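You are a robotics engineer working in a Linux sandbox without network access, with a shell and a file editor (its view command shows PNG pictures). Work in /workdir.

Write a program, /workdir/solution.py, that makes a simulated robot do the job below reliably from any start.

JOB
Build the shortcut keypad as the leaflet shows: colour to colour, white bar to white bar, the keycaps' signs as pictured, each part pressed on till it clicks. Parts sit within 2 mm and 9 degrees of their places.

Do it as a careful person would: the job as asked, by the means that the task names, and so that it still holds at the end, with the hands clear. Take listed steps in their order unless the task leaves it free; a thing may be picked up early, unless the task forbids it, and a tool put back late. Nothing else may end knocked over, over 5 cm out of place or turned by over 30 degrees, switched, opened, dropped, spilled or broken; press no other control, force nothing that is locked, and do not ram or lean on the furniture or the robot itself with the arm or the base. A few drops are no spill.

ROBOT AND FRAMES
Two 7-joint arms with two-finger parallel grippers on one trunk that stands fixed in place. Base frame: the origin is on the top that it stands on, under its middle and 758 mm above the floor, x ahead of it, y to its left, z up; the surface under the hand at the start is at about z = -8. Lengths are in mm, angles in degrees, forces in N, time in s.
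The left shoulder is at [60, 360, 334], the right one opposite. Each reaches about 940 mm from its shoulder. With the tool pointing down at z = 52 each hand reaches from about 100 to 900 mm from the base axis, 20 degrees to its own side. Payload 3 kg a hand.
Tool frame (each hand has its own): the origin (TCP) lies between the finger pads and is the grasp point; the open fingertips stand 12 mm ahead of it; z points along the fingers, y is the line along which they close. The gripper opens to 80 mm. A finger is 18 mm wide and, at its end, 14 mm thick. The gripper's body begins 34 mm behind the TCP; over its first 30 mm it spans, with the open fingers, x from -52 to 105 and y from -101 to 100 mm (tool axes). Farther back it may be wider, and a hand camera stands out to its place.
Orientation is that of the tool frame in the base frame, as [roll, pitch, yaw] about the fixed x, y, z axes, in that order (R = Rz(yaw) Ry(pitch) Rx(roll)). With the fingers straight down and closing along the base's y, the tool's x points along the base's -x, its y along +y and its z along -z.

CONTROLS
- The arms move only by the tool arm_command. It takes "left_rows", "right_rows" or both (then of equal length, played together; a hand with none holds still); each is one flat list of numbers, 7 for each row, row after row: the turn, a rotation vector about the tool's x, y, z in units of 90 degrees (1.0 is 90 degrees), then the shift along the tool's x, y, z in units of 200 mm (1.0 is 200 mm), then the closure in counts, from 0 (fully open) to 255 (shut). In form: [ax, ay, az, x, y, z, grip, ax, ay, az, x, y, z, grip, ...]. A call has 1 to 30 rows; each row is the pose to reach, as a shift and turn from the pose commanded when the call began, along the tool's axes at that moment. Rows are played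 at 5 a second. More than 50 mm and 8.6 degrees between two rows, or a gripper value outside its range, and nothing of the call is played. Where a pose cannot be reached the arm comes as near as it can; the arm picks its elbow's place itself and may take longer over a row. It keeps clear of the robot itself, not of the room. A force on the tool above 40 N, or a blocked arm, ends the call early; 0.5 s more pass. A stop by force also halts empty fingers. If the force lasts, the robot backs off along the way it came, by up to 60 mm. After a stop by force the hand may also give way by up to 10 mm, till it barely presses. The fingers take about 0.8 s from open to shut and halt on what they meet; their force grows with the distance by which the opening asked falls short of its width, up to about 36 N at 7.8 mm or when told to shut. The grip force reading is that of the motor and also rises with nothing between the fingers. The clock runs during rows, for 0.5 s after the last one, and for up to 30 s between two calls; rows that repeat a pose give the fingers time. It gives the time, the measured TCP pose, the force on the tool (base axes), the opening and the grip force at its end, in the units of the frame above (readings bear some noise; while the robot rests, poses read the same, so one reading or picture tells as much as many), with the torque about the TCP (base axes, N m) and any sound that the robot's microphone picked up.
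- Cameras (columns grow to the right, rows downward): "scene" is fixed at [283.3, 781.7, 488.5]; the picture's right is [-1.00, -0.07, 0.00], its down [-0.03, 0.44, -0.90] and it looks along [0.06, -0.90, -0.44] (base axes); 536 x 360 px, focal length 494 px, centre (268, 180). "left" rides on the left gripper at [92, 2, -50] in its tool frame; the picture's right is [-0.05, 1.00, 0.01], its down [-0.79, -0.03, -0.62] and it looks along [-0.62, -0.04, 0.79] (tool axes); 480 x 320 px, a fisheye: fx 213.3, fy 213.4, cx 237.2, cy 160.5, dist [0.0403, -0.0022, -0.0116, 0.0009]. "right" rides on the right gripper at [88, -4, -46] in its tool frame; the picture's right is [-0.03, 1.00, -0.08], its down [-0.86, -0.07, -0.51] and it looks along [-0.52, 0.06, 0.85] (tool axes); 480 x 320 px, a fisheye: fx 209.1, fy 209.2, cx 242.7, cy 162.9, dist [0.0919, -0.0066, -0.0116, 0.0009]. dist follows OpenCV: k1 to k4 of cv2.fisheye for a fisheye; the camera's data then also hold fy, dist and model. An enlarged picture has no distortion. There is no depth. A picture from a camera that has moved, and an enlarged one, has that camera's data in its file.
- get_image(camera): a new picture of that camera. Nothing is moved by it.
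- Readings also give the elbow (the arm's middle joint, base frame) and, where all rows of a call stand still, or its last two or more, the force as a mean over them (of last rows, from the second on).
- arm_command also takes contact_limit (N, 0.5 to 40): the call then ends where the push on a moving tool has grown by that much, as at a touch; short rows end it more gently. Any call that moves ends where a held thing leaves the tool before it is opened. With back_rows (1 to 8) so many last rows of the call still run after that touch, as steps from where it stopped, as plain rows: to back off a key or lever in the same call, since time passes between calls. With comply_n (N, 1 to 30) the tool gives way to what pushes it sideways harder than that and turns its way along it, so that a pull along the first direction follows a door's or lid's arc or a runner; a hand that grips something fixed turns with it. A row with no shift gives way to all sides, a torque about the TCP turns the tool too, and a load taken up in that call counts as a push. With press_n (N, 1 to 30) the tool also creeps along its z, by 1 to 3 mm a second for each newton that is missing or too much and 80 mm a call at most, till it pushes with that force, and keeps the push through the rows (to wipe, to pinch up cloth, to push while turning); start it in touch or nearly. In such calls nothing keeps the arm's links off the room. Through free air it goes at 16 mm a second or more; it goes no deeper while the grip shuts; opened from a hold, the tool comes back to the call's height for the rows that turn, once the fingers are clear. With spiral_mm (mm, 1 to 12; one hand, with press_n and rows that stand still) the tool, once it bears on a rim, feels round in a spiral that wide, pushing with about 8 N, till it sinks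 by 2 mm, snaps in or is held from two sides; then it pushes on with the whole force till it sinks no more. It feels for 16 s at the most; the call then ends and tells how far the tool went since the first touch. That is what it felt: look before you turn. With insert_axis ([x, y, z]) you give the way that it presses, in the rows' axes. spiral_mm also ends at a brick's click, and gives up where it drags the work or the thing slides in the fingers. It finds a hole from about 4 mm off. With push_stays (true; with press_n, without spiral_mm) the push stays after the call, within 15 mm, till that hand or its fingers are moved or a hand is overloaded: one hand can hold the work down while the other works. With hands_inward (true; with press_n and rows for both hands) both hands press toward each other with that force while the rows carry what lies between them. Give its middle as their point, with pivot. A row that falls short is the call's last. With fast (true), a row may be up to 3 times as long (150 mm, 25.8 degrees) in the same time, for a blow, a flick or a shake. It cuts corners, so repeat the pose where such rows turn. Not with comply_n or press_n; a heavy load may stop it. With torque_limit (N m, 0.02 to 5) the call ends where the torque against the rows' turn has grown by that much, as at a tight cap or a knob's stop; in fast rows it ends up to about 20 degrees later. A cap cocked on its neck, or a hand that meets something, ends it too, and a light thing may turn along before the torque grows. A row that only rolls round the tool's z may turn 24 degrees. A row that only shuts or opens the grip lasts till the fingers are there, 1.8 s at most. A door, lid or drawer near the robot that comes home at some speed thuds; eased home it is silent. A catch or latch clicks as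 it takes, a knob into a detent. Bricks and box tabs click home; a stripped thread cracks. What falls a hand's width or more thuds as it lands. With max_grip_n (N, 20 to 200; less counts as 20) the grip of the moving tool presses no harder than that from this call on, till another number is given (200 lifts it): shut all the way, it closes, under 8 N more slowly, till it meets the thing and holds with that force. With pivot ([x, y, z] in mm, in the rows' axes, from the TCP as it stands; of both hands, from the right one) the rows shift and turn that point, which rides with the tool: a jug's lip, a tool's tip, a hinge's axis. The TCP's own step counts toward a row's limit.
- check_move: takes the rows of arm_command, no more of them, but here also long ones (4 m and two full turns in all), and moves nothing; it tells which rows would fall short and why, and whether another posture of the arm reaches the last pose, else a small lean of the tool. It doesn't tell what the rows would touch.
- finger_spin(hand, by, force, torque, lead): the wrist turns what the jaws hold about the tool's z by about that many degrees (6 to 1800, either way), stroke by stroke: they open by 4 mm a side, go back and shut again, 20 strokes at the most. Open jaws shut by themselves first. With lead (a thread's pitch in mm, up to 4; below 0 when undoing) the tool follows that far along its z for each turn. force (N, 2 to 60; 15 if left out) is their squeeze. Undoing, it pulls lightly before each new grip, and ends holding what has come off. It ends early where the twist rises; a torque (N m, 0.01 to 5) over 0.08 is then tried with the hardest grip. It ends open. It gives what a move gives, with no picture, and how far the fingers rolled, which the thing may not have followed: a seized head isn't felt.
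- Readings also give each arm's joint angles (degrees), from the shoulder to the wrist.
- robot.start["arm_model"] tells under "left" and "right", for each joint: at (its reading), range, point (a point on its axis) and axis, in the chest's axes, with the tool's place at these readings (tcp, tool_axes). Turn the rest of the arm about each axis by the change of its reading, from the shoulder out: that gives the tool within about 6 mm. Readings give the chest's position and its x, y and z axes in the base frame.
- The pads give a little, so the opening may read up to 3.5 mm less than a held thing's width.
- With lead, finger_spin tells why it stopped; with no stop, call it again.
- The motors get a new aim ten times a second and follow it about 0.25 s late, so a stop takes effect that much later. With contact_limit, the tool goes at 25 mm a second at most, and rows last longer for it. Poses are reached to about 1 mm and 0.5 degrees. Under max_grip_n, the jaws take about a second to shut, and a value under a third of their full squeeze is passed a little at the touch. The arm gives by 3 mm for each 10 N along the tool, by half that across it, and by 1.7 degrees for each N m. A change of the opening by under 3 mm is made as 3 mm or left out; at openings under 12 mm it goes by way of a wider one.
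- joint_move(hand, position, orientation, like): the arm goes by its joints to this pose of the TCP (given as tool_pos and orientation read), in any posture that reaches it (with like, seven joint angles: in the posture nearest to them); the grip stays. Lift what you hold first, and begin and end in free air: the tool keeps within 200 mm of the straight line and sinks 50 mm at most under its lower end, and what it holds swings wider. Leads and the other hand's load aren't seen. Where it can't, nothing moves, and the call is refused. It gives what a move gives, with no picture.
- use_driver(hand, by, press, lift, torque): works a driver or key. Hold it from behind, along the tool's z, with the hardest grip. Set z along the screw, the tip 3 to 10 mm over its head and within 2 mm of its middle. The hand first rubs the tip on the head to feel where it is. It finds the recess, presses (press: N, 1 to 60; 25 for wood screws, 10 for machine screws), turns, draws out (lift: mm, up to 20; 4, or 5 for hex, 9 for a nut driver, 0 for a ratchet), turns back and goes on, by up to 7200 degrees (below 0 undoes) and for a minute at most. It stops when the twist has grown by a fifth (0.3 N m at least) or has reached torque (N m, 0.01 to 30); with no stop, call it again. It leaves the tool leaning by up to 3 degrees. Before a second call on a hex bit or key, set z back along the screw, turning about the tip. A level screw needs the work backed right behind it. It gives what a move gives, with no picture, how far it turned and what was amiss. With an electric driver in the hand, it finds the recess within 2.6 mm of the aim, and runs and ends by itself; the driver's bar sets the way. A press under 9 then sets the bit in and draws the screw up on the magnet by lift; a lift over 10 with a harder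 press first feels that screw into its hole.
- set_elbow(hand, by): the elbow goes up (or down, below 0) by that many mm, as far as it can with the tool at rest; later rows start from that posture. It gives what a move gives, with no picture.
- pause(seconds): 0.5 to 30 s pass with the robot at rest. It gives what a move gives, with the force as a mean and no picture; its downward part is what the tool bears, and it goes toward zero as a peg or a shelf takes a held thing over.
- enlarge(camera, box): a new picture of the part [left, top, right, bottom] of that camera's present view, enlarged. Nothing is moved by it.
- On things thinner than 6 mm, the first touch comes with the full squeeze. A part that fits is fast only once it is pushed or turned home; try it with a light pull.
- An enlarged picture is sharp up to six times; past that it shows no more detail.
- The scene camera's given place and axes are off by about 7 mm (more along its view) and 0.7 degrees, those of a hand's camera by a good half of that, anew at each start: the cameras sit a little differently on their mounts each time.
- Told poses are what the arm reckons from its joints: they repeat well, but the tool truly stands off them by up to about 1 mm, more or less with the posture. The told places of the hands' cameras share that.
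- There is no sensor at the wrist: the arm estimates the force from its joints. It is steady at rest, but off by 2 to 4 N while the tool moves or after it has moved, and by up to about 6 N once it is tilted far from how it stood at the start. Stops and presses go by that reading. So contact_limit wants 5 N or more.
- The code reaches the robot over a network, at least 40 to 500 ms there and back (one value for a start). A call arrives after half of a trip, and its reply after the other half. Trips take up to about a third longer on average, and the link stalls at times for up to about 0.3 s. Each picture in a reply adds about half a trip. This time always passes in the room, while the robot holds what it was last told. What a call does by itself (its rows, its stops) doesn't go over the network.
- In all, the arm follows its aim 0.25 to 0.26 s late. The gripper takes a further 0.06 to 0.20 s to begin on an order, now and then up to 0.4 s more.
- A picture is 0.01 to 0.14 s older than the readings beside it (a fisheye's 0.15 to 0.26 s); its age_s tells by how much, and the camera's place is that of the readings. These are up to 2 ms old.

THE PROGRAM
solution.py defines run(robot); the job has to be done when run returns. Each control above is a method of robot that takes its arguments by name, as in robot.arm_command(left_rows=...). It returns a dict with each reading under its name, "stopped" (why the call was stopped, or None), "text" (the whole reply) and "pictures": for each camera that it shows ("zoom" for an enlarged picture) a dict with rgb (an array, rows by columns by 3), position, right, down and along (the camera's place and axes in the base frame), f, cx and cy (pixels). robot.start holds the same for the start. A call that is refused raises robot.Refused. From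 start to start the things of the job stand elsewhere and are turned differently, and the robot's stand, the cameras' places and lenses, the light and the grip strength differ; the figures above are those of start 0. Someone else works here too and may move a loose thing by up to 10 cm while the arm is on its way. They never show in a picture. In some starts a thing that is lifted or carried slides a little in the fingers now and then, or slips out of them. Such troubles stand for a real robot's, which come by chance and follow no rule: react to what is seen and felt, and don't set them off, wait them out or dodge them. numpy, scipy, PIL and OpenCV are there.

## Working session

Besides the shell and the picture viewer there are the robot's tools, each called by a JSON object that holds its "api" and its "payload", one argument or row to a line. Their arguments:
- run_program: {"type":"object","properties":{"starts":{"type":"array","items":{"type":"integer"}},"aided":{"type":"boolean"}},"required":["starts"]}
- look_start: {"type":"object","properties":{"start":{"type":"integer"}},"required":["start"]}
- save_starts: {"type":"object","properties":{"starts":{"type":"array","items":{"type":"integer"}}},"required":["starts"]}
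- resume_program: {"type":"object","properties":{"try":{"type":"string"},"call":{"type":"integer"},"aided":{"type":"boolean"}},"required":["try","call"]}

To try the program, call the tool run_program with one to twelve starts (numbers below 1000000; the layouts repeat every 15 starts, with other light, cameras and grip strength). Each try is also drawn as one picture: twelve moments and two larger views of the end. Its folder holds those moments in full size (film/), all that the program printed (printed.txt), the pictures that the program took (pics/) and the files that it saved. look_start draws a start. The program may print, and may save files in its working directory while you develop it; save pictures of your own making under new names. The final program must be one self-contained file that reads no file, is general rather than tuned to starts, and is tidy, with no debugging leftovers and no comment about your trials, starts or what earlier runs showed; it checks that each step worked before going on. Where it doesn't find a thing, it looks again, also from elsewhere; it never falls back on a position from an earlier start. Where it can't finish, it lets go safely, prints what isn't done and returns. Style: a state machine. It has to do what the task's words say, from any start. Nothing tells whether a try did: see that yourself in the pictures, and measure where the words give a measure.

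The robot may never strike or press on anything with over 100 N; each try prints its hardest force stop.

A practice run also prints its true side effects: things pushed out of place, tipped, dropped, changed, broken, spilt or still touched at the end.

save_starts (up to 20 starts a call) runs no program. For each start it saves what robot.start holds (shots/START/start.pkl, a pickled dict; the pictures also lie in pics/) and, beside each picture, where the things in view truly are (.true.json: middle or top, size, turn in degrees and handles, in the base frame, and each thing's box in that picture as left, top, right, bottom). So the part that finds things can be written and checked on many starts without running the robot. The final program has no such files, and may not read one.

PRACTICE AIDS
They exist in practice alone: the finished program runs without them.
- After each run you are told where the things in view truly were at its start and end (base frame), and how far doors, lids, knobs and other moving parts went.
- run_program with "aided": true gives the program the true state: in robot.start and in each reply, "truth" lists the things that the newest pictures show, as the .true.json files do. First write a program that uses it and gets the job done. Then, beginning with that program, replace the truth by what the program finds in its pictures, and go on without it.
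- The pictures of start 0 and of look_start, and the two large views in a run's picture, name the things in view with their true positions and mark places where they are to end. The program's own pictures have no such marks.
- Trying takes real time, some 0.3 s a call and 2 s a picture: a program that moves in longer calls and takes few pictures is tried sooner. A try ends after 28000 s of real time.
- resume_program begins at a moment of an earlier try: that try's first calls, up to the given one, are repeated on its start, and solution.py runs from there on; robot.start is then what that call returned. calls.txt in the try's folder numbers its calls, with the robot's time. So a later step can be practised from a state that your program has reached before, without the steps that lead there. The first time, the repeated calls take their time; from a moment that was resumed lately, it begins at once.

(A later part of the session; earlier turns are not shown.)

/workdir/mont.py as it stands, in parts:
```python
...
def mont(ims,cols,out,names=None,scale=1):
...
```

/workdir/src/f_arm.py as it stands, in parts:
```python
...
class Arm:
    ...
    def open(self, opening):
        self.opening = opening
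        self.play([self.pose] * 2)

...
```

```bash
cd /workdir && cat src/d_fit.py src/f_arm.py
```

```text
# ---------------------------------------------------------------- pictures and model fitting

def camera_pose(picture):
    left, _, right = np.linalg.svd(np.array([picture["right"], picture["down"], picture["along"]], float).T)
    pose = frame(picture["position"])
    pose[:3, :3] = left @ right
    return pose


class Mount:
    """Where a hand's camera sits on the tool: as told, and as calibrated."""

    def __init__(self, told):
        self.told = told
        self.true = told.copy()
        self.calibrated = False


class View:
    """An enlarged, and so undistorted, picture of a hand's camera."""

    def __init__(self, picture, mount, gap):
        self.rgb = np.ascontiguousarray(picture["rgb"], np.uint8)
        self.f = picture["f"]
        self.centre = np.array([picture["cx"], picture["cy"]]) - 0.5
        self.size = np.array(self.rgb.shape[1::-1])
        self.mount, self.gap = mount, gap
        self.tool = camera_pose(picture) @ inv(mount.told)
        self.log = np.log(self.rgb.astype(np.float32) + np.float32(6 + 0.15 * self.rgb.mean()))

    @property
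    def camera(self):
        return self.tool @ self.mount.true

    def pixels(self, local):
        return local[..., :2] / np.maximum(local[..., 2:], 1.0) * self.f + self.centre

    def project(self, points):
        return self.pixels(apply(inv(self.camera), points))

    def on_level(self, pixels, z):
        """Where the rays through these pixels meet the height z."""
        flat = (np.asarray(pixels, float) - self.centre) / self.f
        camera = self.camera
        rays = np.concatenate([flat, np.ones_like(flat[..., :1])], -1) @ camera[:3, :3].T
        return camera[:3, 3] + rays * (z - camera[2, 3]) / np.minimum(rays[..., 2:], -1e-3)

    def shows(self, pixels, margin=3):
        return ((pixels > margin) & (pixels < self.size - 1 - margin)).all(-1)


def hidden(points, eye, solids):
    """Which points lie behind one of the convex solids, seen from the eye."""
    behind = np.zeros(len(points), bool)
    for walls in solids:
        start = points @ walls[:, :3].T + walls[:, 3] + 0.1
        rise = walls[:, :3] @ eye + walls[:, 3] + 0.1 - start
        meets = -start / np.where(abs(rise) < 1e-9, 1e-9, rise)
        behind |= np.where(rise < 0, meets, 0).max(1, initial=0) < np.where(rise >= 0, meets, 1).min(1, initial=1)
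    return behind


class Outline:
    """The edge points of a shape that a view shows; poses are in the camera's frame."""

    def __init__(self, view, shape, pose, blockers=()):
        table, eye = shape.table, inv(pose)[:3, 3]
        sight = unit(eye - table[:, :3])
        first, second = (table[:, 9:12] * sight).sum(1) > 0.03, (table[:, 12:15] * sight).sum(1) > 0.03
        keep = (first != second) | (first & (table[:, 17] > 0))
        keep[keep] = ~hidden(table[keep, :3], eye, shape.solids)
        for other, other_pose in blockers:
            back = inv(other_pose)
            keep[keep] = ~hidden(apply(back @ pose, table[keep, :3]), back[:3, 3], other.solids)
        self.unhidden = int(keep.sum())
        keep[keep] = view.shows(view.pixels(apply(pose, table[keep, :3])))
        table, sight, rim = table[keep], sight[keep], (first != second)[keep]
        across = unit(np.cross(table[:, 3:6], sight))
        across *= np.sign((across * table[:, 6:9]).sum(1))[:, None]
        bulge = np.where(rim[:, None], -across, unit(table[:, 9:12] + table[:, 12:15]))
        self.view = view
        self.points = table[:, :3] + bulge * table[:, 16:17]
        self.tint = table[:, 15].astype(int)
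        self.tints = shape.tints
        self.pixels = self.at(pose)
        along = unit(view.pixels(apply(pose, self.points + 0.1 * table[:, 3:6])) - self.pixels)
        normals = along[:, ::-1] * (1, -1)
        inward = view.pixels(apply(pose, self.points + 0.1 * across)) - self.pixels
        self.normals = normals * np.sign((normals * inward).sum(1))[:, None]
        depth = apply(pose, self.points)[:, 2].mean() if len(table) else pose[2, 3]
        self.px_per_mm = view.f / max(depth, 20.0)

    def at(self, pose):
        return self.view.pixels(apply(pose, self.points))

    def snap(self, reach):
        """Looks across each edge, up to reach pixels, for the picture's own edge."""
        if not len(self.points):
            self.targets, self.found = self.pixels, np.zeros(0, bool)
            return
        steps = np.arange(-np.ceil(reach) - 4, np.ceil(reach) + 4.1, 0.5)
        along = self.normals[:, ::-1] * (1, -1)
        profile = 0
        for side in np.linspace(-1, 1, 7) * np.clip(0.4 * self.px_per_mm, 1, 4):
            grid = ((self.pixels + side * along)[:, None] + steps[:, None] * self.normals[:, None]).astype(np.float32)
            profile = profile + cv2.remap(self.view.log, grid, None, cv2.INTER_LINEAR, borderMode=cv2.BORDER_REPLICATE)
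        slope = gaussian_filter1d(profile, 2.0, axis=1, order=1) * (2 / 7)
        wanted = np.array([contrast(*t) if t else np.zeros(3) for t in self.tints])[self.tint]
        strength = np.where(self.tint[:, None] > 0, (slope * wanted[:, None]).sum(2), norm(slope, axis=2))
        middle, inner = strength[:, 1:-1], steps[1:-1]
        peaks = (middle >= strength[:, :-2]) & (middle >= strength[:, 2:]) & (abs(inner) <= reach)
        merit = peaks * np.maximum(middle, 0) ** 0.7 * np.exp(-0.7 * (inner / reach) ** 2)
        k, rows = merit.argmax(1) + 1, np.arange(len(merit))
        before, top, after = strength[rows, k - 1], strength[rows, k], strength[rows, k + 1]
        offset = steps[k] + 0.25 * np.clip((before - after) / np.minimum(before - 2 * top + after, -1e-9), -1, 1)
        self.targets = self.pixels + offset[:, None] * self.normals
        self.found = peaks[rows, k - 1] & (top > 0.025)

    def errors(self, pose):
        return ((self.at(pose) - self.targets) * self.normals).sum(1)[self.found]

    def agreement(self, pose):
        """The share of the edge points that lie on an edge of the picture."""
        close = abs(self.errors(pose)) < max(0.7, 0.17 * self.px_per_mm)
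        return close.sum() / max(len(self.points), 12)


def refine(terms, poses_of, start, spread, reaches=(1.0, 0.6, 0.4, 0.4), centre=None):
    """Moves the parameters till the shapes' edges lie on the pictures' edges.

    terms: (view, shape, blockers); poses_of(parameters) gives each term's pose in its camera's frame;
    spread: how far each parameter is expected to lie from centre (zero if left out).
    Gives the parameters and each term's agreement.
    """
    x, spread = np.array(start, float), np.asarray(spread, float)
    centre = np.zeros(len(x)) if centre is None else centre
    for reach in reaches:
        outlines = [Outline(view, shape, pose, blockers) for (view, shape, blockers), pose in zip(terms, poses_of(x))]
        noise, tolerance = [], []
        for outline in outlines:
            pixels = max(reach * outline.px_per_mm, 1.5 + reach)
            outline.snap(pixels)
            noise += [max(0.7, 0.12 * outline.px_per_mm)] * outline.found.sum()
            tolerance += [pixels / 4] * outline.found.sum()

        def errors(at):
            return np.concatenate([outline.errors(pose) for outline, pose in zip(outlines, poses_of(at))])

        now = errors(x)
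        slopes = np.array([(errors(x + 1e-3 * step) - now) / 1e-3 for step in np.eye(len(x))]).T
        change = np.zeros(len(x))
        for _ in range(6):
            weight = 1 / (1 + ((now + slopes @ change) / tolerance) ** 2) ** 2 / np.square(noise)
            change = -np.linalg.solve(slopes.T * weight @ slopes + np.diag(spread ** -2),
                                      slopes.T @ (weight * now) + (x - centre) / spread ** 2)
        x += change
    return x, [outline.agreement(pose) for outline, pose in zip(outlines, poses_of(x))]


def edge_maps(image, tints):
    """For each tint and each of 16 directions, how much of an edge each pixel has (0 to 1)."""
    image = cv2.GaussianBlur(image, (0, 0), 0.7)
    gx, gy = cv2.Sobel(image, cv2.CV_32F, 1, 0, scale=0.125), cv2.Sobel(image, cv2.CV_32F, 0, 1, scale=0.125)
    maps = np.zeros((len(tints), 16) + image.shape[:2], np.float32)
    for i, tint in enumerate(tints):
        wanted = contrast(*tint).astype(np.float32) if tint else None
        dx, dy = (gx @ wanted, gy @ wanted) if tint else (gx, gy)
        slopes = [dx * float(np.cos(k * np.pi / 8)) + dy * float(np.sin(k * np.pi / 8)) for k in range(8)]
        slopes = slopes + [-s for s in slopes] if tint else [norm(s, axis=2) for s in slopes] * 2
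        for k in range(16):
            excess = np.maximum(slopes[k] - abs(slopes[(k + 4) % 16]), 0)
            maps[i, k] = excess / (excess + 0.08)
    return maps


def search(view, shape, guesses, reach, grain, blockers=()):
    """Slides each guessed pose (camera frame) over the picture, up to reach mm in steps of grain mm.

    Gives (score, index of the guess, shift in pixels), best first.
    """
    outlines = [Outline(view, shape, guess, blockers) for guess in guesses]
    seen = [outline for outline in outlines if len(outline.points) >= 8]
    if not seen:
        return []
    shrink = max(1.0, grain * seen[0].px_per_mm)
    half = int(np.ceil(reach * seen[0].px_per_mm / shrink))
    every = np.vstack([outline.pixels for outline in seen])
    corner = every.min(0) - (half + 2) * shrink
    extent = np.ceil((every.max(0) - corner) / shrink).astype(int) + half + 3
    warp = np.array([[shrink, 0, corner[0]], [0, shrink, corner[1]]])
    image = cv2.warpAffine(cv2.GaussianBlur(view.log, (0, 0), 0.4 * shrink), warp, (int(extent[0]), int(extent[1])),
                           flags=cv2.INTER_LINEAR | cv2.WARP_INVERSE_MAP, borderMode=cv2.BORDER_REPLICATE)
    windows = sliding_window_view(edge_maps(image, shape.tints), (2 * half + 1,) * 2, axis=(2, 3))
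    results = []
    for index, outline in enumerate(outlines):
        if len(outline.points) < 8:
            continue
        some = np.unique(np.linspace(0, len(outline.points) - 1, 160).astype(int))
        cell = np.rint((outline.pixels[some] - corner) / shrink).astype(int) - half
        way = np.rint(bearing(outline.normals[some].T) / 22.5).astype(int) % 16
        votes = windows[outline.tint[some], way, cell[:, 1], cell[:, 0]].mean(0)
        row, column = np.unravel_index(votes.argmax(), votes.shape)
        results.append((float(votes[row, column]), index, (np.array([column, row]) - half) * shrink))
    return sorted(results, key=lambda result: -result[0])


# ---------------------------------------------------------------- arms

DOWN = np.diag([-1.0, 1.0, -1.0, 1.0])
FINGERTIP = 12.0
STIFFNESS = 3.2


def tool_pose(position, heading, tilt=0.0):
    """Fingers down, the camera looking toward heading; a tilt turns its look further down."""
    return upright(position, heading) @ frame(turn=(0, tilt, 0)) @ DOWN


def raised(pose, by):
    return frame((0, 0, by)) @ pose


def at_height(pose, z):
    return raised(pose, z - pose[2, 3])


class Trouble(Exception):
    """A step did not work out."""


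class Arm:
    def __init__(self, robot, side):
        self.robot, self.side = robot, side
        self.reading = robot.start
        model = robot.start["arm_model"][side]
        self.shoulder = np.add(robot.start["chest position"], model["point"][0])[:2]
        self.easy_heading = np.mean(model["range"][6]) * np.sign(model["axis"][6][2])
        self.lens = robot.start["pictures"][side]
        self.mount = Mount(inv(self.pose) @ camera_pose(self.lens))
        self.opening = self.gap
        self.sounds = []

    @property
    def pose(self):
        pose = frame(self.reading[self.side + "_tool_pos"])
        pose[:3, :3] = Rotation.from_euler("xyz", self.reading[self.side + "_orientation"], degrees=True).as_matrix()
        return pose

    @property
    def gap(self):
        return self.reading[self.side + "_finger_gap"]

    @property
    def force(self):
        return np.array(self.reading[self.side + "_wrist_force"])

    def radius(self, point):
        return norm(point[:2] - self.shoulder)

    def twist(self, pose):
        """How far the wrist is turned from the middle of its range at this pose."""
        return wrap(yaw_of(pose @ DOWN) - bearing(pose[:2, 3] - self.shoulder) - self.easy_heading)

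    def path(self, start, end, step, turn=8.0):
        """Poses from start to end, within the wrist's range and clear of the arm's own foot."""
        ends = []
        for pose in (start, end):
            heading = bearing(pose[:2, 3] - self.shoulder) + self.easy_heading + self.twist(pose)
            ends.append(np.r_[pose[:3, 3], heading, turn_of(upright((0, 0, 0), -heading) @ pose @ DOWN)])
        span = ends[1] - ends[0]
        if norm(span[:2]) < 30 and abs(wrap(span[3])) < 15:
            span[3] = wrap(span[3])
        count = int(max(norm(span[:3]) / step, norm(span[3:]) / turn)) + 1
        closest = min(self.radius(ends[0]), self.radius(ends[1]), 300)
        poses = []
        for k in range(1, count + 1):
            now = ends[0] + span * k / count
            now[:2] = self.shoulder + unit(now[:2] - self.shoulder) * max(self.radius(now), closest)
            poses.append(upright(now[:3], now[3]) @ frame(turn=now[4:]) @ DOWN)
        return poses

    def rows(self, poses):
        back, closure = inv(self.pose), round(255 * (1 - np.clip(self.opening, 0, 80) / 80))
        steps = [back @ pose for pose in poses]
        return {self.side + "_rows": [float(v) for s in steps for v in (*turn_of(s) / 90, *s[:3, 3] / 200, closure)]}

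    def play(self, poses, **options):
        """Plays the poses as rows; says whether a force stopped them."""
        for first in range(0, len(poses), 30):
            self.reading = self.robot.arm_command(**self.rows(poses[first:first + 30]), **options)
            self.sounds += [str(value) for name, value in self.reading.items() if "sound" in name]
            if self.reading["stopped"]:
                return True
        return False

    def reaches(self, *stations):
        """Whether the arm can pass through these poses from where it is."""
        legs = zip((self.pose,) + stations, stations)
        poses = [pose for start, end in legs for pose in self.path(start, end, 120, 60)]
        return "short" not in self.robot.check_move(**self.rows(poses[-30:]))["text"]

    def go(self, *stations, step=35.0, **options):
        """Moves through free air by way of these poses and settles at the last."""
        legs = zip((self.pose,) + stations, stations)
        poses = [pose for start, end in legs for pose in self.path(start, end, step) + [end]]
        if self.play(poses + [stations[-1]], **options):
            raise Trouble("the move was stopped: " + self.reading["stopped"])
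        miss = inv(self.pose) @ stations[-1]
        if norm(miss[:3, 3]) > 4 or norm(turn_of(miss)) > 3:
            raise Trouble("the arm fell short of its pose")

    def open(self, opening):
        self.opening = opening
        self.play([self.pose] * 2)

    def look(self, points):
        """An enlarged picture that shows these points."""
        local = apply(inv(self.pose @ self.mount.true), points)
        local[:, 2] = np.maximum(local[:, 2], 0.5 * norm(local[:, :2], axis=1))
        lens, size = self.lens, np.array(self.lens["rgb"].shape[1::-1])
        matrix = np.array([[lens["f"], 0, lens["cx"]], [0, lens["fy"], lens["cy"]], [0, 0, 1]])
        pixels = cv2.fisheye.projectPoints(local[None], np.zeros(3), np.zeros(3), matrix,
                                           np.array(lens["dist"], float))[0][0]
        low = np.clip(pixels.min(0), 0, size - 40)
        high = np.clip(pixels.max(0), low + 40, size)
        reply = self.robot.enlarge(camera=self.side, box=[int(v) for v in (*low, *high)])
        return View(reply["pictures"]["zoom"], self.mount, self.gap)

    def aimed(self, target, distance, heading, tilt):
        """The tool pose at which the camera looks at the target from this distance."""
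        camera = tool_pose((0, 0, 0), heading, tilt) @ self.mount.true
        return tool_pose(target - camera[:3, 3] - distance * camera[:3, 2], heading, tilt)
```

```bash
cd /workdir && cat pm.py m1.py survey.py mont.py lib0.py
```

```text
# parameterised models for offline measuring
exec(open('src/a_geom.py').read()); exec(open('src/b_shape.py').read()); exec(open('src/d_fit.py').read())
import pickle
from mont import mont
from scipy.optimize import least_squares
np.set_printoptions(precision=2,suppress=True,linewidth=200)
COL=['red','green','yellow','blue','orange','purple']
def case(py=40.69,o=22.7,i=18.0,bw=8.8,bh=2.77,by=14.06,dy=52.8,dw=15.6,sy=39.6,sw=24.1,sh=6.5,cx=21.4,cy=-4.1,cw=144.9,ch=119.6,kx=72.6,k1=25.2,k2=-31,r1=5.3,z1=1.4,r2=2.9,z2=11,r3=1.9,z3=12,ze=-.3,full=True):
    s=Shape(3.1)
    for k,c in enumerate(COL):
        x,y=(k%3-1)*31,-(k//3)*py
        s.mark(oblong(o,o,0,x,y),(c,'dark')); s.mark(oblong(i,i,0,x,y),('dark',c)); s.mark(oblong(bw,bh,0,x,y+by),('white','dark'))
    s.mark(oblong(dw,bh,0,0,dy),('white','dark'))
    if full:
        s.mark(oblong(sw,sh,ze,0,sy)); s.mark(oblong(cw,ch,ze,cx,cy))
        for y in (k1,k2):
            s.mark(disc(r1,z1,kx,y)); s.solid([disc(r2,z1,kx,y),disc(r2,z2,kx,y),disc(r3,z3,kx,y)],creases=True)
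    return s
def switch(c,w=15.1,z0=4.85,z1=9.2,w2=12,z2=10.7,sw=6,z3=13.7,sw2=4.4,z4=14.5,cs=3.85,ct=.95,bw=8.7,bh=2.3,by=4.7,pw=13.5,fw=8.7,f0=5.4,f1=8.7,fo=.2,ze=.05):
    s=Shape(1.37)
    s.solid([oblong(w,w,z0),oblong(w,w,z1),oblong(w2,w2,z2)],(c,))
    s.solid([oblong(sw,sw,z2),oblong(sw,sw,z3),oblong(sw2,sw2,z4)],creases=True)
    s.mark(oblong(w2,w2,z2))
    s.solid([oblong(pw,pw,0),oblong(pw,pw,z0)],('black','dark'))
    s.mark(cross(cs,ct,z4+ze),('black',c)); s.mark(oblong(bw,bh,z2+ze,0,by),('white',c))
    s.mark(np.array([[fw/2,w/2+fo,f0],[-fw/2,w/2+fo,f0],[-fw/2,w/2+fo,f1],[fw/2,w/2+fo,f1]]),('white',c))
    return s
def cap(c,w0=16.4,w1=12.8,h=10.65,r=.5,ze=.05,sq=5.8,t0=-1.6,t1=3.2,t2=2.85,pw=1.93,ph=6.2,px=1.93,ml=7.75,mw=1.93,cr=3.2):
    s=Shape(1.27); s.solid([oblong(w0,w0,r),oblong(w1,w1,h-r)],(c,),r); z=h+ze
    for m in dict(red=[oblong(sq,sq,z)],green=[np.array([[t0,-t2,z],[t1,0,z],[t0,t2,z]])],yellow=[oblong(pw,ph,z,-px),oblong(pw,ph,z,px)],blue=[oblong(ml,mw,z)],orange=[cross(ml,mw,z)],purple=[disc(cr,z,sides=20)])[c]: s.mark(m,('white',c))
    return s
def knob(r=10.1,z1=14.6,r2=9.1,z2=15.5):
    s=Shape(1.5); s.solid([disc(r,0),disc(r,z1),disc(r2,z2)],creases=True); return s
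def display(w=39.6,d=18.3,z0=6.3,z1=14.,r=.5,bw=15.6,bh=2.75,by=6.8,sw=35.5,sh=12.3,sy=-1.9,ze=.05):
    s=Shape(1.63); s.solid([oblong(w,d,z0),oblong(w,d,z1)],None,r,True); z=z1+r+ze
    s.mark(oblong(bw,bh,z,0,by),('white','dark')); s.mark(oblong(sw,sh,z,0,sy)); return s
def overlay(view,shape,pose,blockers=(),im=None):
    if im is None: im=cv2.convertScaleAbs(view.rgb[...,::-1].copy(),alpha=min(2.5,110/view.rgb.mean()))
    o=Outline(view,shape,pose,blockers); o.snap(max(2,.4*o.px_per_mm))
    e=abs(((o.pixels-o.targets)*o.normals).sum(1))
    for u,f,k in zip(o.pixels,o.found,e): cv2.circle(im,(int(u[0]*16),int(u[1]*16)),20,(0,255,0) if f and k<max(.7,.17*o.px_per_mm) else (255,0,255),-1,cv2.LINE_AA,4)
    return im
import inspect
def measure(views,builder,names,poses_of,x0,spread,out,reaches=(.7,.5,.35,.3),gs=.5):
    D={k:v.default for k,v in inspect.signature(builder).parameters.items()}
    g0=np.array([D[n] for n in names],float); x=np.r_[x0,g0]; n=len(x0)
    mk=lambda x: builder(**dict(zip(names,x[n:])))
    sp=np.r_[spread,np.full(len(g0),gs)]; cen=np.r_[np.zeros(n),g0]
    for reach in reaches:
        sh=mk(x); P=poses_of(x[:n]); O=[Outline(v,sh,p) for v,p in zip(views,P)]
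        for o in O:
            o.snap(max(2,reach*o.px_per_mm)); o.idx=np.array([norm(sh.table[:,:3]-p,axis=1).argmin() for p in o.points]); o.base=o.points.copy()
        tol=np.concatenate([[max(2,reach*o.px_per_mm)/4]*o.found.sum() for o in O])
        def err(x,geo):
            d=mk(x).table[:,:3]-sh.table[:,:3] if geo else 0*sh.table[:,:3]
            for o in O: o.points=o.base+d[o.idx]
            return np.concatenate([o.errors(p) for o,p in zip(O,poses_of(x[:n]))])
        e=err(x,0); J=np.array([(err(x+1e-5*s,k>=n)-e)/1e-5 for k,s in enumerate(np.eye(len(x)))]).T; ch=np.zeros(len(x))
        for _ in range(8):
            w=1/(1+((e+J@ch)/tol)**2)/.5**2
            ch=-np.linalg.solve(J.T*w@J+np.diag(sp**-2.),J.T@(w*e)+(x-cen)/sp**2)
        x+=ch
    print('res',np.median(abs(e+J@ch)).round(3),', '.join(f'{k}={v:.2f}' for k,v in zip(names,x[n:])))
    out+=[overlay(v,mk(x),p) for v,p in zip(views,poses_of(x[:n]))]
    return x[:n]
from pm import *
import functools,time
D=pickle.load(open('views13.pkl','rb')); told=np.eye(4); told[:3,:3]=D['R']; told[:3,3]=D['t']; M=Mount(told)
def VS(tag): return [View(v['pic'],M,v['gap']) for v in D['V'] if v['tag']==tag]
V=VS('case'); sh=case(full=False); g=upright([303.1,128.4,14],4.6)@scaled(1.012); n=len(V)
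t=time.time(); P=[]
for v in V:
    p=inv(v.camera)@g; sc,_,d=search(v,sh,[p],10,.8)[0]; p=frame([*(d*p[2,3]/v.f),0])@p
    x,q=refine([(v,sh,())],lambda x:[p@frame(x[:3],x[3:])],np.zeros(6),[5,5,5,1,1,1],(2,1.5,1,.5,.4)); P.append(p@frame(x[:3],x[3:])); print(sc,d,x,q)
print(time.time()-t)
def po(x): return [inv(frame(x[11+6*i:14+6*i])@v.tool@frame((0,0,0),x[14+6*i:17+6*i])@told@frame(x[:3],x[3:6]))@g@upright(x[6:9],x[9])@scaled(1+x[10]/100) for i,v in enumerate(V)]
sp=np.r_[4,4,4,.5,.5,.5,9,9,9,9,5,[.3,.3,.3,.05,.05,.05]*n]; pts=sh.table[::10,:3]
r=least_squares(lambda x:np.r_[np.concatenate([(v.pixels(apply(a,pts))-v.pixels(apply(b,pts))).ravel()*3 for v,a,b in zip(V,po(x),P)]),x/sp],np.zeros(len(sp)))
out=[]
x=measure(V,case,'py o i bw bh by dy dw sy sw sh cx cy cw ch kx k1 k2 r1 z1 r2 z2 r3 z3 ze'.split(),po,r.x,sp,out)
print(x[:11]); print(x[11:].reshape(-1,6)); mont(out,4,'v/a.png')
M.true=told@frame(x[:3],x[3:6]); S=1.012*(1+x[10]/100); print(M.true,S,(g@upright(x[6:9],x[9]))[:3,3]); pickle.dump((M.true,S),open('cal13.pkl','wb'))
import pickle
def ring(c,r): return disc(r,c[2],c[0],c[1],8)
def run(robot):
    T={}
    def note(r):
        for t in r['truth']:
            n=t['name']
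            if n=='volume knob': n+=str(t['centre'][:2])
            T[n]=t
    note(robot.start)
    L,R=Arm(robot,'left'),Arm(robot,'right'); V=[]
    class Spy:
        def __getattr__(s,n):
            def f(**k):
                r=getattr(robot,n)(**k); note(r); s.last=r; return r
            return f
    spy=Spy(); L.robot=R.robot=spy
    def shot(a,tag,P):
        a.look(P); V.append(dict(tag=tag,side=a.side,pic=spy.last['pictures']['zoom'],gap=a.gap))
    for a in (R,L):
        up=at_height(a.pose,520); park=tool_pose((*(a.shoulder+(280,0)),540),0)
        a.go(up,park)
    L.go(L.aimed(np.array([290,80,0]),540,0,32))
    for y in (-330,0,330): shot(L,'wide',ring((290,y,15),230))
    case=np.array(T['keypad case']['centre']); P=np.array([t['centre'] for n,t in T.items() if 'key ' in n or 'keycap' in n]); b=(P.min(0)+P.max(0))/2
    def merit(a): return min(min(a.radius(p)-200,800-a.radius(p)) for p in list(P)+list(ring(case,50)))
    a=max((L,R),key=merit); print('arm',a.side,merit(L),merit(R))
    if a is R: L.go(tool_pose((*(L.shoulder+(280,0)),540),0))
    mid=(case+b)/2+(60,-20,0)
    for d in ((30,110),(90,20),(30,-70),(-10,30)):
        a.go(a.aimed(mid+(*d,0),480,0,18)); shot(a,'stereo',ring(mid,330))
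    a.go(a.aimed(mid+(140,0,60),400,0,5))
    shot(a,'leaf',ring(b+(210,-30,50),110)); shot(a,'leaf',ring(b+(290,100,130),240))
    a.go(a.aimed(b,420,0,34))
    shot(a,'board',ring(b,160)); shot(a,'case',ring(case,110))
    pickle.dump(dict(V=V,T=T,told=dict(left=L.mount.told,right=R.mount.told)),open('views.pkl','wb'))
import sys,cv2,numpy as np,os
def mont(ims,cols,out,names=None,scale=1):
    ims=[cv2.resize(i,None,fx=scale,fy=scale,interpolation=cv2.INTER_CUBIC if scale>1 else cv2.INTER_AREA) if scale!=1 else i.copy() for i in ims]
    h=max(i.shape[0] for i in ims); w=max(i.shape[1] for i in ims)
    rows=(len(ims)+cols-1)//cols
    M=np.zeros((rows*h,cols*w,3),np.uint8)
    for k,i in enumerate(ims):
        if i.ndim==2: i=cv2.cvtColor(i,cv2.COLOR_GRAY2BGR)
        i=np.ascontiguousarray(i)
        if names: cv2.putText(i,str(names[k]),(3,13),0,0.45,(0,255,255),1)
        M[k//cols*h:k//cols*h+i.shape[0],k%cols*w:k%cols*w+i.shape[1]]=i
    cv2.imwrite(out,M)
if __name__=='__main__':
    out,cols,scale=sys.argv[1],int(sys.argv[2]),float(sys.argv[3]); fs=sys.argv[4:]
    mont([cv2.imread(f) for f in fs],cols,out,[os.path.basename(f)[:-4] for f in fs],scale)
import numpy as np, pickle, cv2
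from scipy.spatial.transform import Rotation as Rot
def pose(r,h):
    return np.array(r[h+'_tool_pos'],float), Rot.from_euler('xyz',r[h+'_orientation'],degrees=True).as_matrix()
def down(yaw,tilt=0):
    return (Rot.from_euler('z',yaw,degrees=True)*Rot.from_euler('y',tilt,degrees=True)).as_matrix()@np.diag([-1.,1,-1])
class Arm:
    def __init__(s,robot,h):
        s.robot=robot; s.h=h; s.r=robot.start; s.grip=0
        if h+'_tool_pos' not in s.r: s.r=robot.pause(seconds=0.5)
    def move(s,p,R=None,step=45,**kw):
        p0,R0=pose(s.r,s.h)
        if R is None: R=R0
        d=R0.T@(np.array(p,float)-p0); rv=Rot.from_matrix(R0.T@R).as_rotvec(degrees=True)
        n=int(max(1,np.ceil(np.linalg.norm(d)/step),np.ceil(np.linalg.norm(rv)/8)))
        rows=[]
        for k in range(1,n+1): rows+=[*(rv*k/n/90),*(d*k/n/200),s.grip]
        s.r=s.robot.arm_command(**{s.h+'_rows':[float(x) for x in rows]},**kw)
        return s.r
def camframe(pic):
    R=np.array([pic['right'],pic['down'],pic['along']],float).T
    u,_,v=np.linalg.svd(R); return np.array(pic['position'],float),u@v
class Eye:
    def __init__(s,robot,arm):
        s.robot=robot; s.arm=arm
        pic=robot.start['pictures'].get(arm.h) or robot.get_image(camera=arm.h)['pictures'][arm.h]
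        s.pic=pic; p,R=pose(arm.r,arm.h); c,C=camframe(pic)
        s.t=R.T@(c-p); s.R=R.T@C
    def px(s,P):
        p,R=pose(s.arm.r,s.arm.h); q=(np.atleast_2d(P)-(p+R@s.t))@(R@s.R)
        r=np.hypot(q[:,0],q[:,1]); th=np.arctan2(r,q[:,2]); k=s.pic['dist']
        td=th*(1+k[0]*th**2+k[1]*th**4+k[2]*th**6+k[3]*th**8)
        return np.c_[s.pic['f']*td*q[:,0]/r+s.pic['cx'],s.pic['fy']*td*q[:,1]/r+s.pic['cy']]
    def zoom(s,P,rad):
        U=s.px(np.array(P,float)+rad*np.r_[np.eye(3),-np.eye(3)])
        lo=np.clip(U.min(0),0,[479,319]); hi=np.clip(U.max(0),1,[480,320])
        r=s.robot.enlarge(camera=s.arm.h,box=[int(lo[0]),int(lo[1]),int(hi[0]),int(hi[1])])
        z=r['pictures']['zoom']
        return z
def truth(r):
    T={}
    for t in r['truth']:
        n=t['name']
        if n in T: n+='2'
        T[n]=t
    return T
```

```bash
cd /workdir && cat > t1.py <<'E'
from pm import *
import glob
fs=sorted(glob.glob('runs/01[01]_start*/views.pkl'))
ims=[];nm=[]
for f in fs:
    D=pickle.load(open(f,'rb'))
    v=[v for v in D['V'] if v['tag']=='leaf'][1]
    ims.append(v['pic']['rgb'][...,::-1]); nm.append(f.split('/')[1])
mont(ims,4,'v/a.png',nm)
print(D['T'].keys()); print(D['T']['keypad case'])
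E
python t1.py
```

```text
Traceback (most recent call last):
  File "/workdir/t1.py", line 7, in <module>
    v=[v for v in D['V'] if v['tag']=='leaf'][1]
      ~~~~~~~~~~~~~~~~~~~~~~~~~~~~~~~~~~~~~~~^^^
IndexError: list index out of range
```

View /workdir/v/a.png

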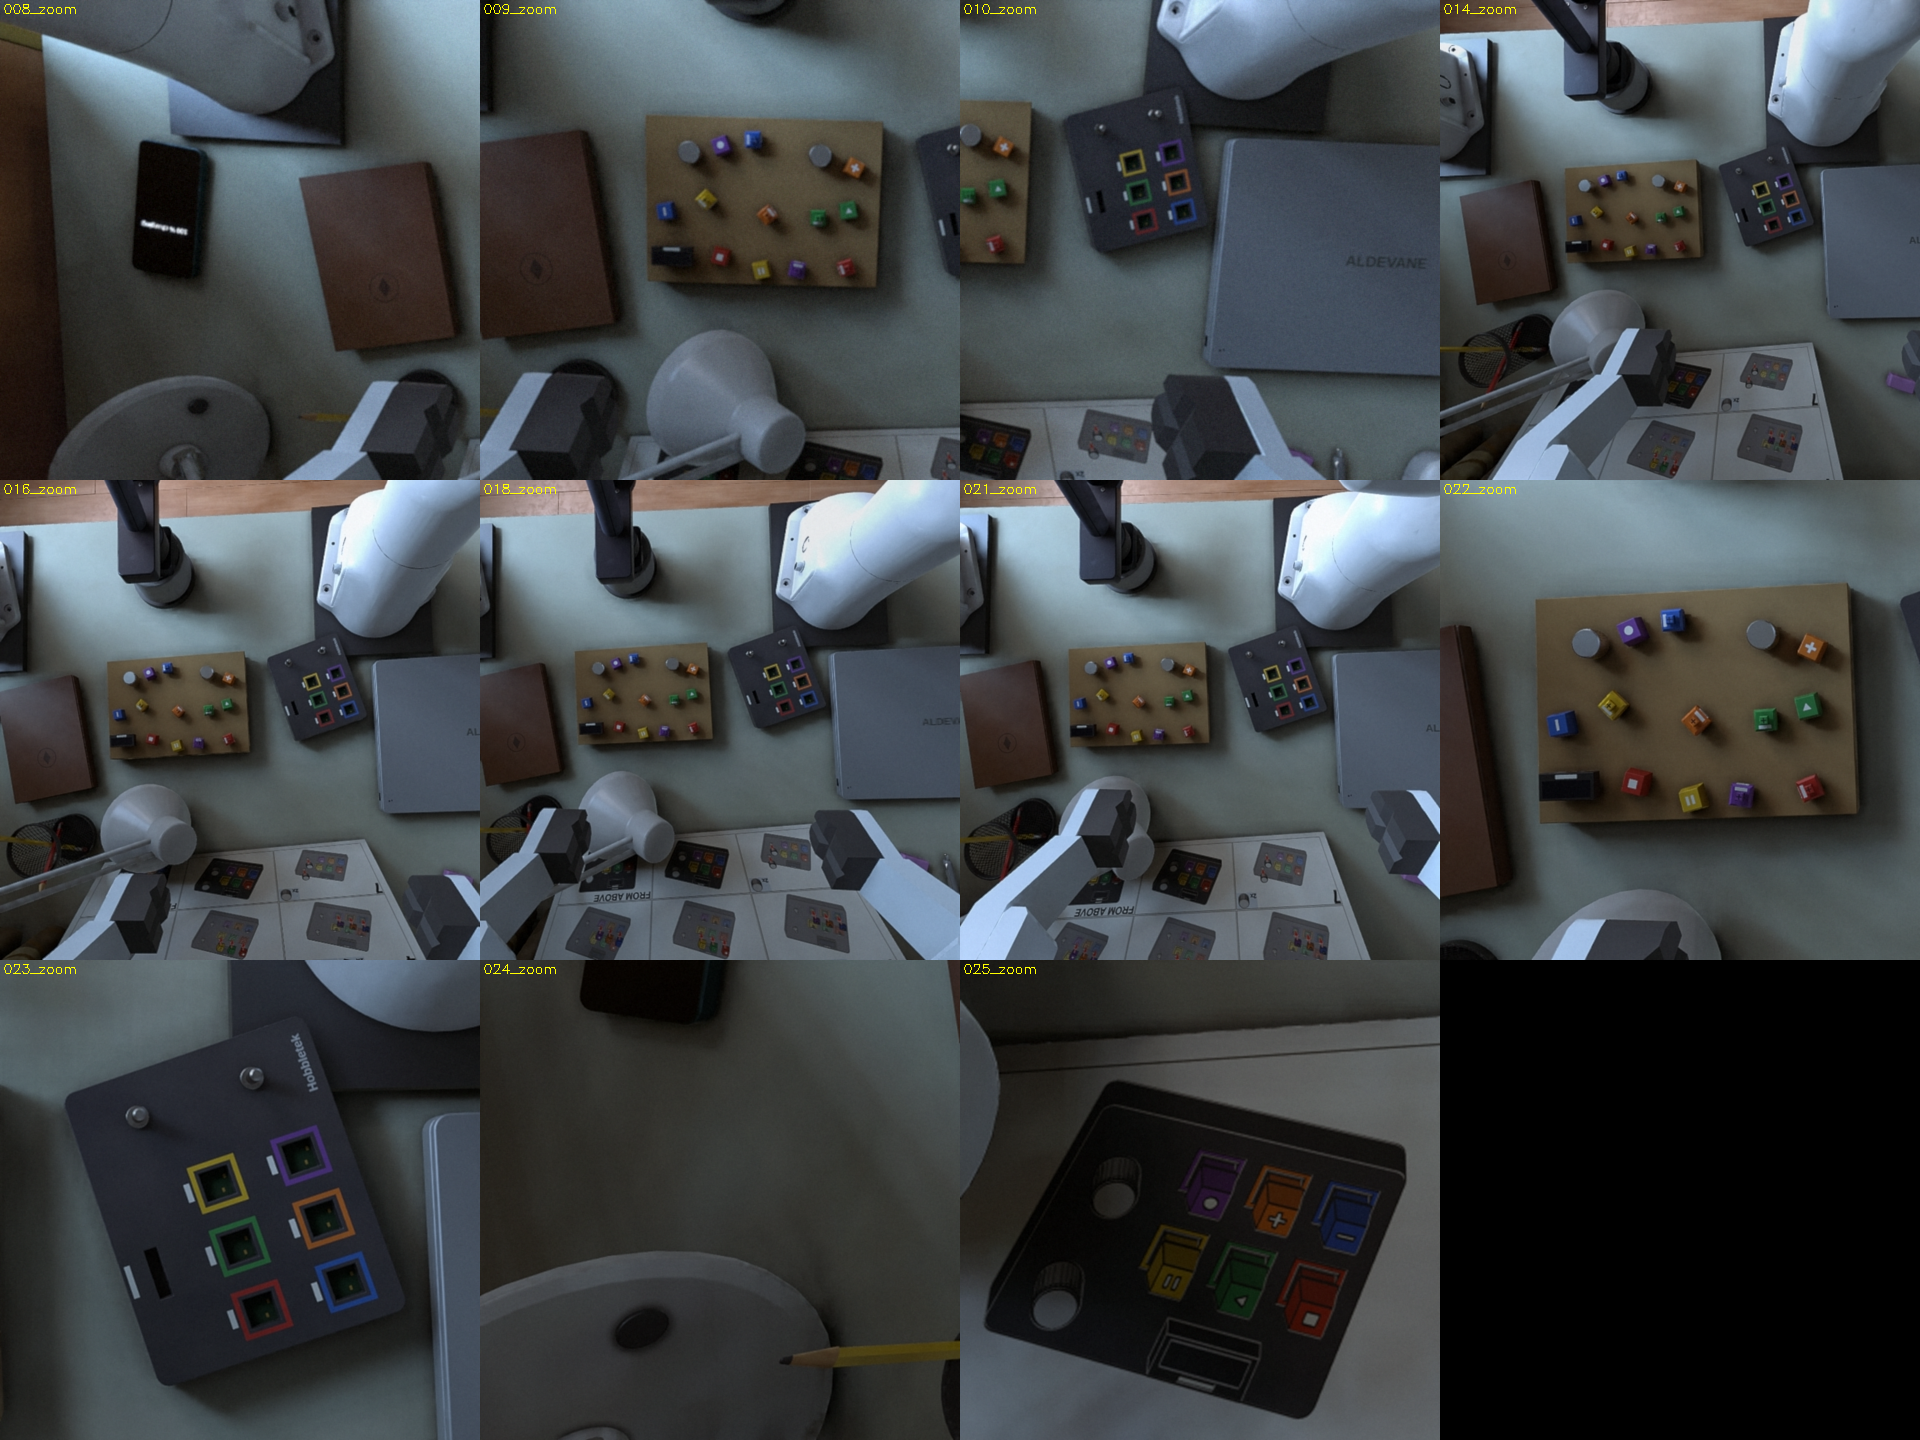

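```bash
cd /workdir && cat > t1.py <<'E'
from pm import *
import glob
fs=sorted(glob.glob('runs/011_start*/views.pkl'))
ims=[];nm=[]
for f in fs:
    D=pickle.load(open(f,'rb'))
    v=[v for v in D['V'] if v['tag']=='leaf'][1]
    ims.append(np.ascontiguousarray(v['pic']['rgb'][::-1,::-1,::-1])); nm.append(f.split('/')[1])
mont(ims,3,'v/a.png',nm,1.3)
print(D['T'].keys()); print(D['T']['keypad case'])
E
python t1.py
```

```text
dict_keys(['keypad case', 'red key switch', 'red keycap', 'green key switch', 'green keycap', 'yellow key switch', 'yellow keycap', 'blue key switch', 'blue keycap', 'orange key switch', 'orange keycap', 'purple key switch', 'purple keycap', 'volume knob[356.0, -82.0]', 'volume knob[329.0, -196.0]', 'display'])
{'name': 'keypad case', 'centre': [333.0, 96.0, 8.0], 'size': [141.0, 117.0, 31.0], 'yaw': 19.0, 'tilt': 0, 'foot_top_z': [-7.0, 24.0]}
```

View /workdir/v/a.png

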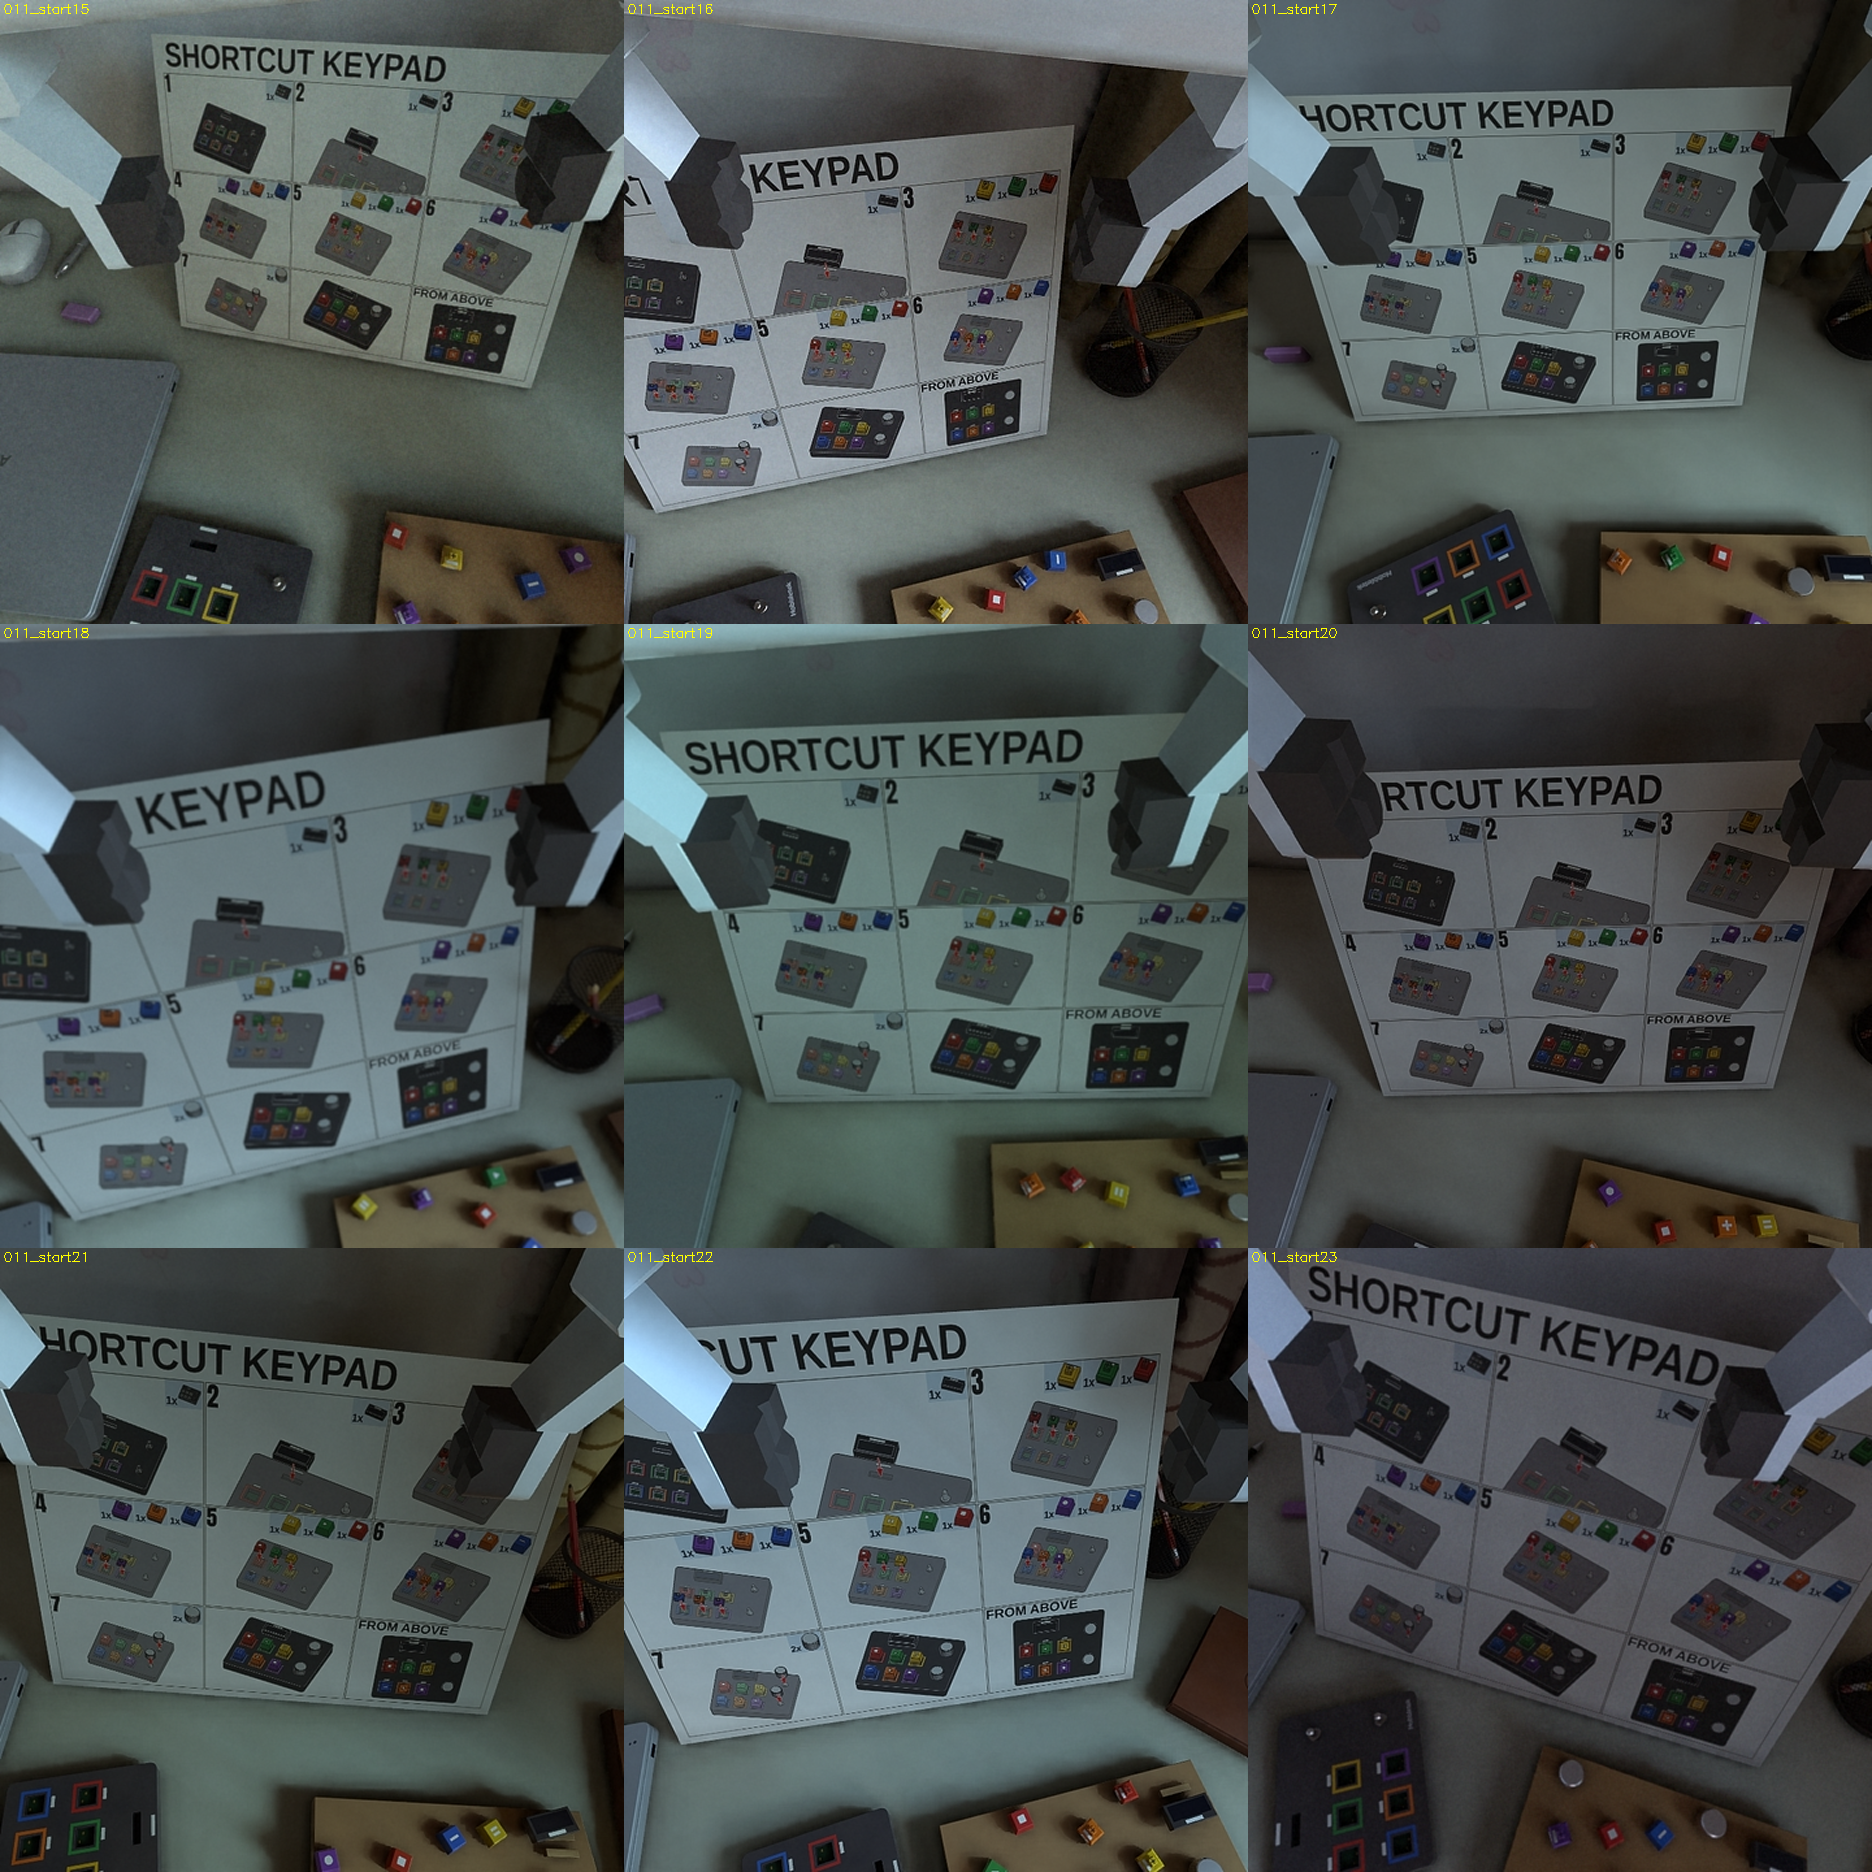

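```bash
cd /workdir && cat > t1.py <<'E'
from pm import *
import glob
fs=sorted(glob.glob('runs/011_start*/views.pkl'))
for tag,k,out in (('leaf',0,'v/a.png'),('board',0,'v/b.png')):
    ims=[];nm=[]
    for f in fs:
        D=pickle.load(open(f,'rb'))
        v=[v for v in D['V'] if v['tag']==tag][k]
        ims.append(np.ascontiguousarray(v['pic']['rgb'][::-1,::-1,::-1] if tag=='leaf' else v['pic']['rgb'][...,::-1])); nm.append(f.split('/')[1])
    mont(ims,3,out,nm,1.)
E
python t1.py
```

```text
(no output)
```

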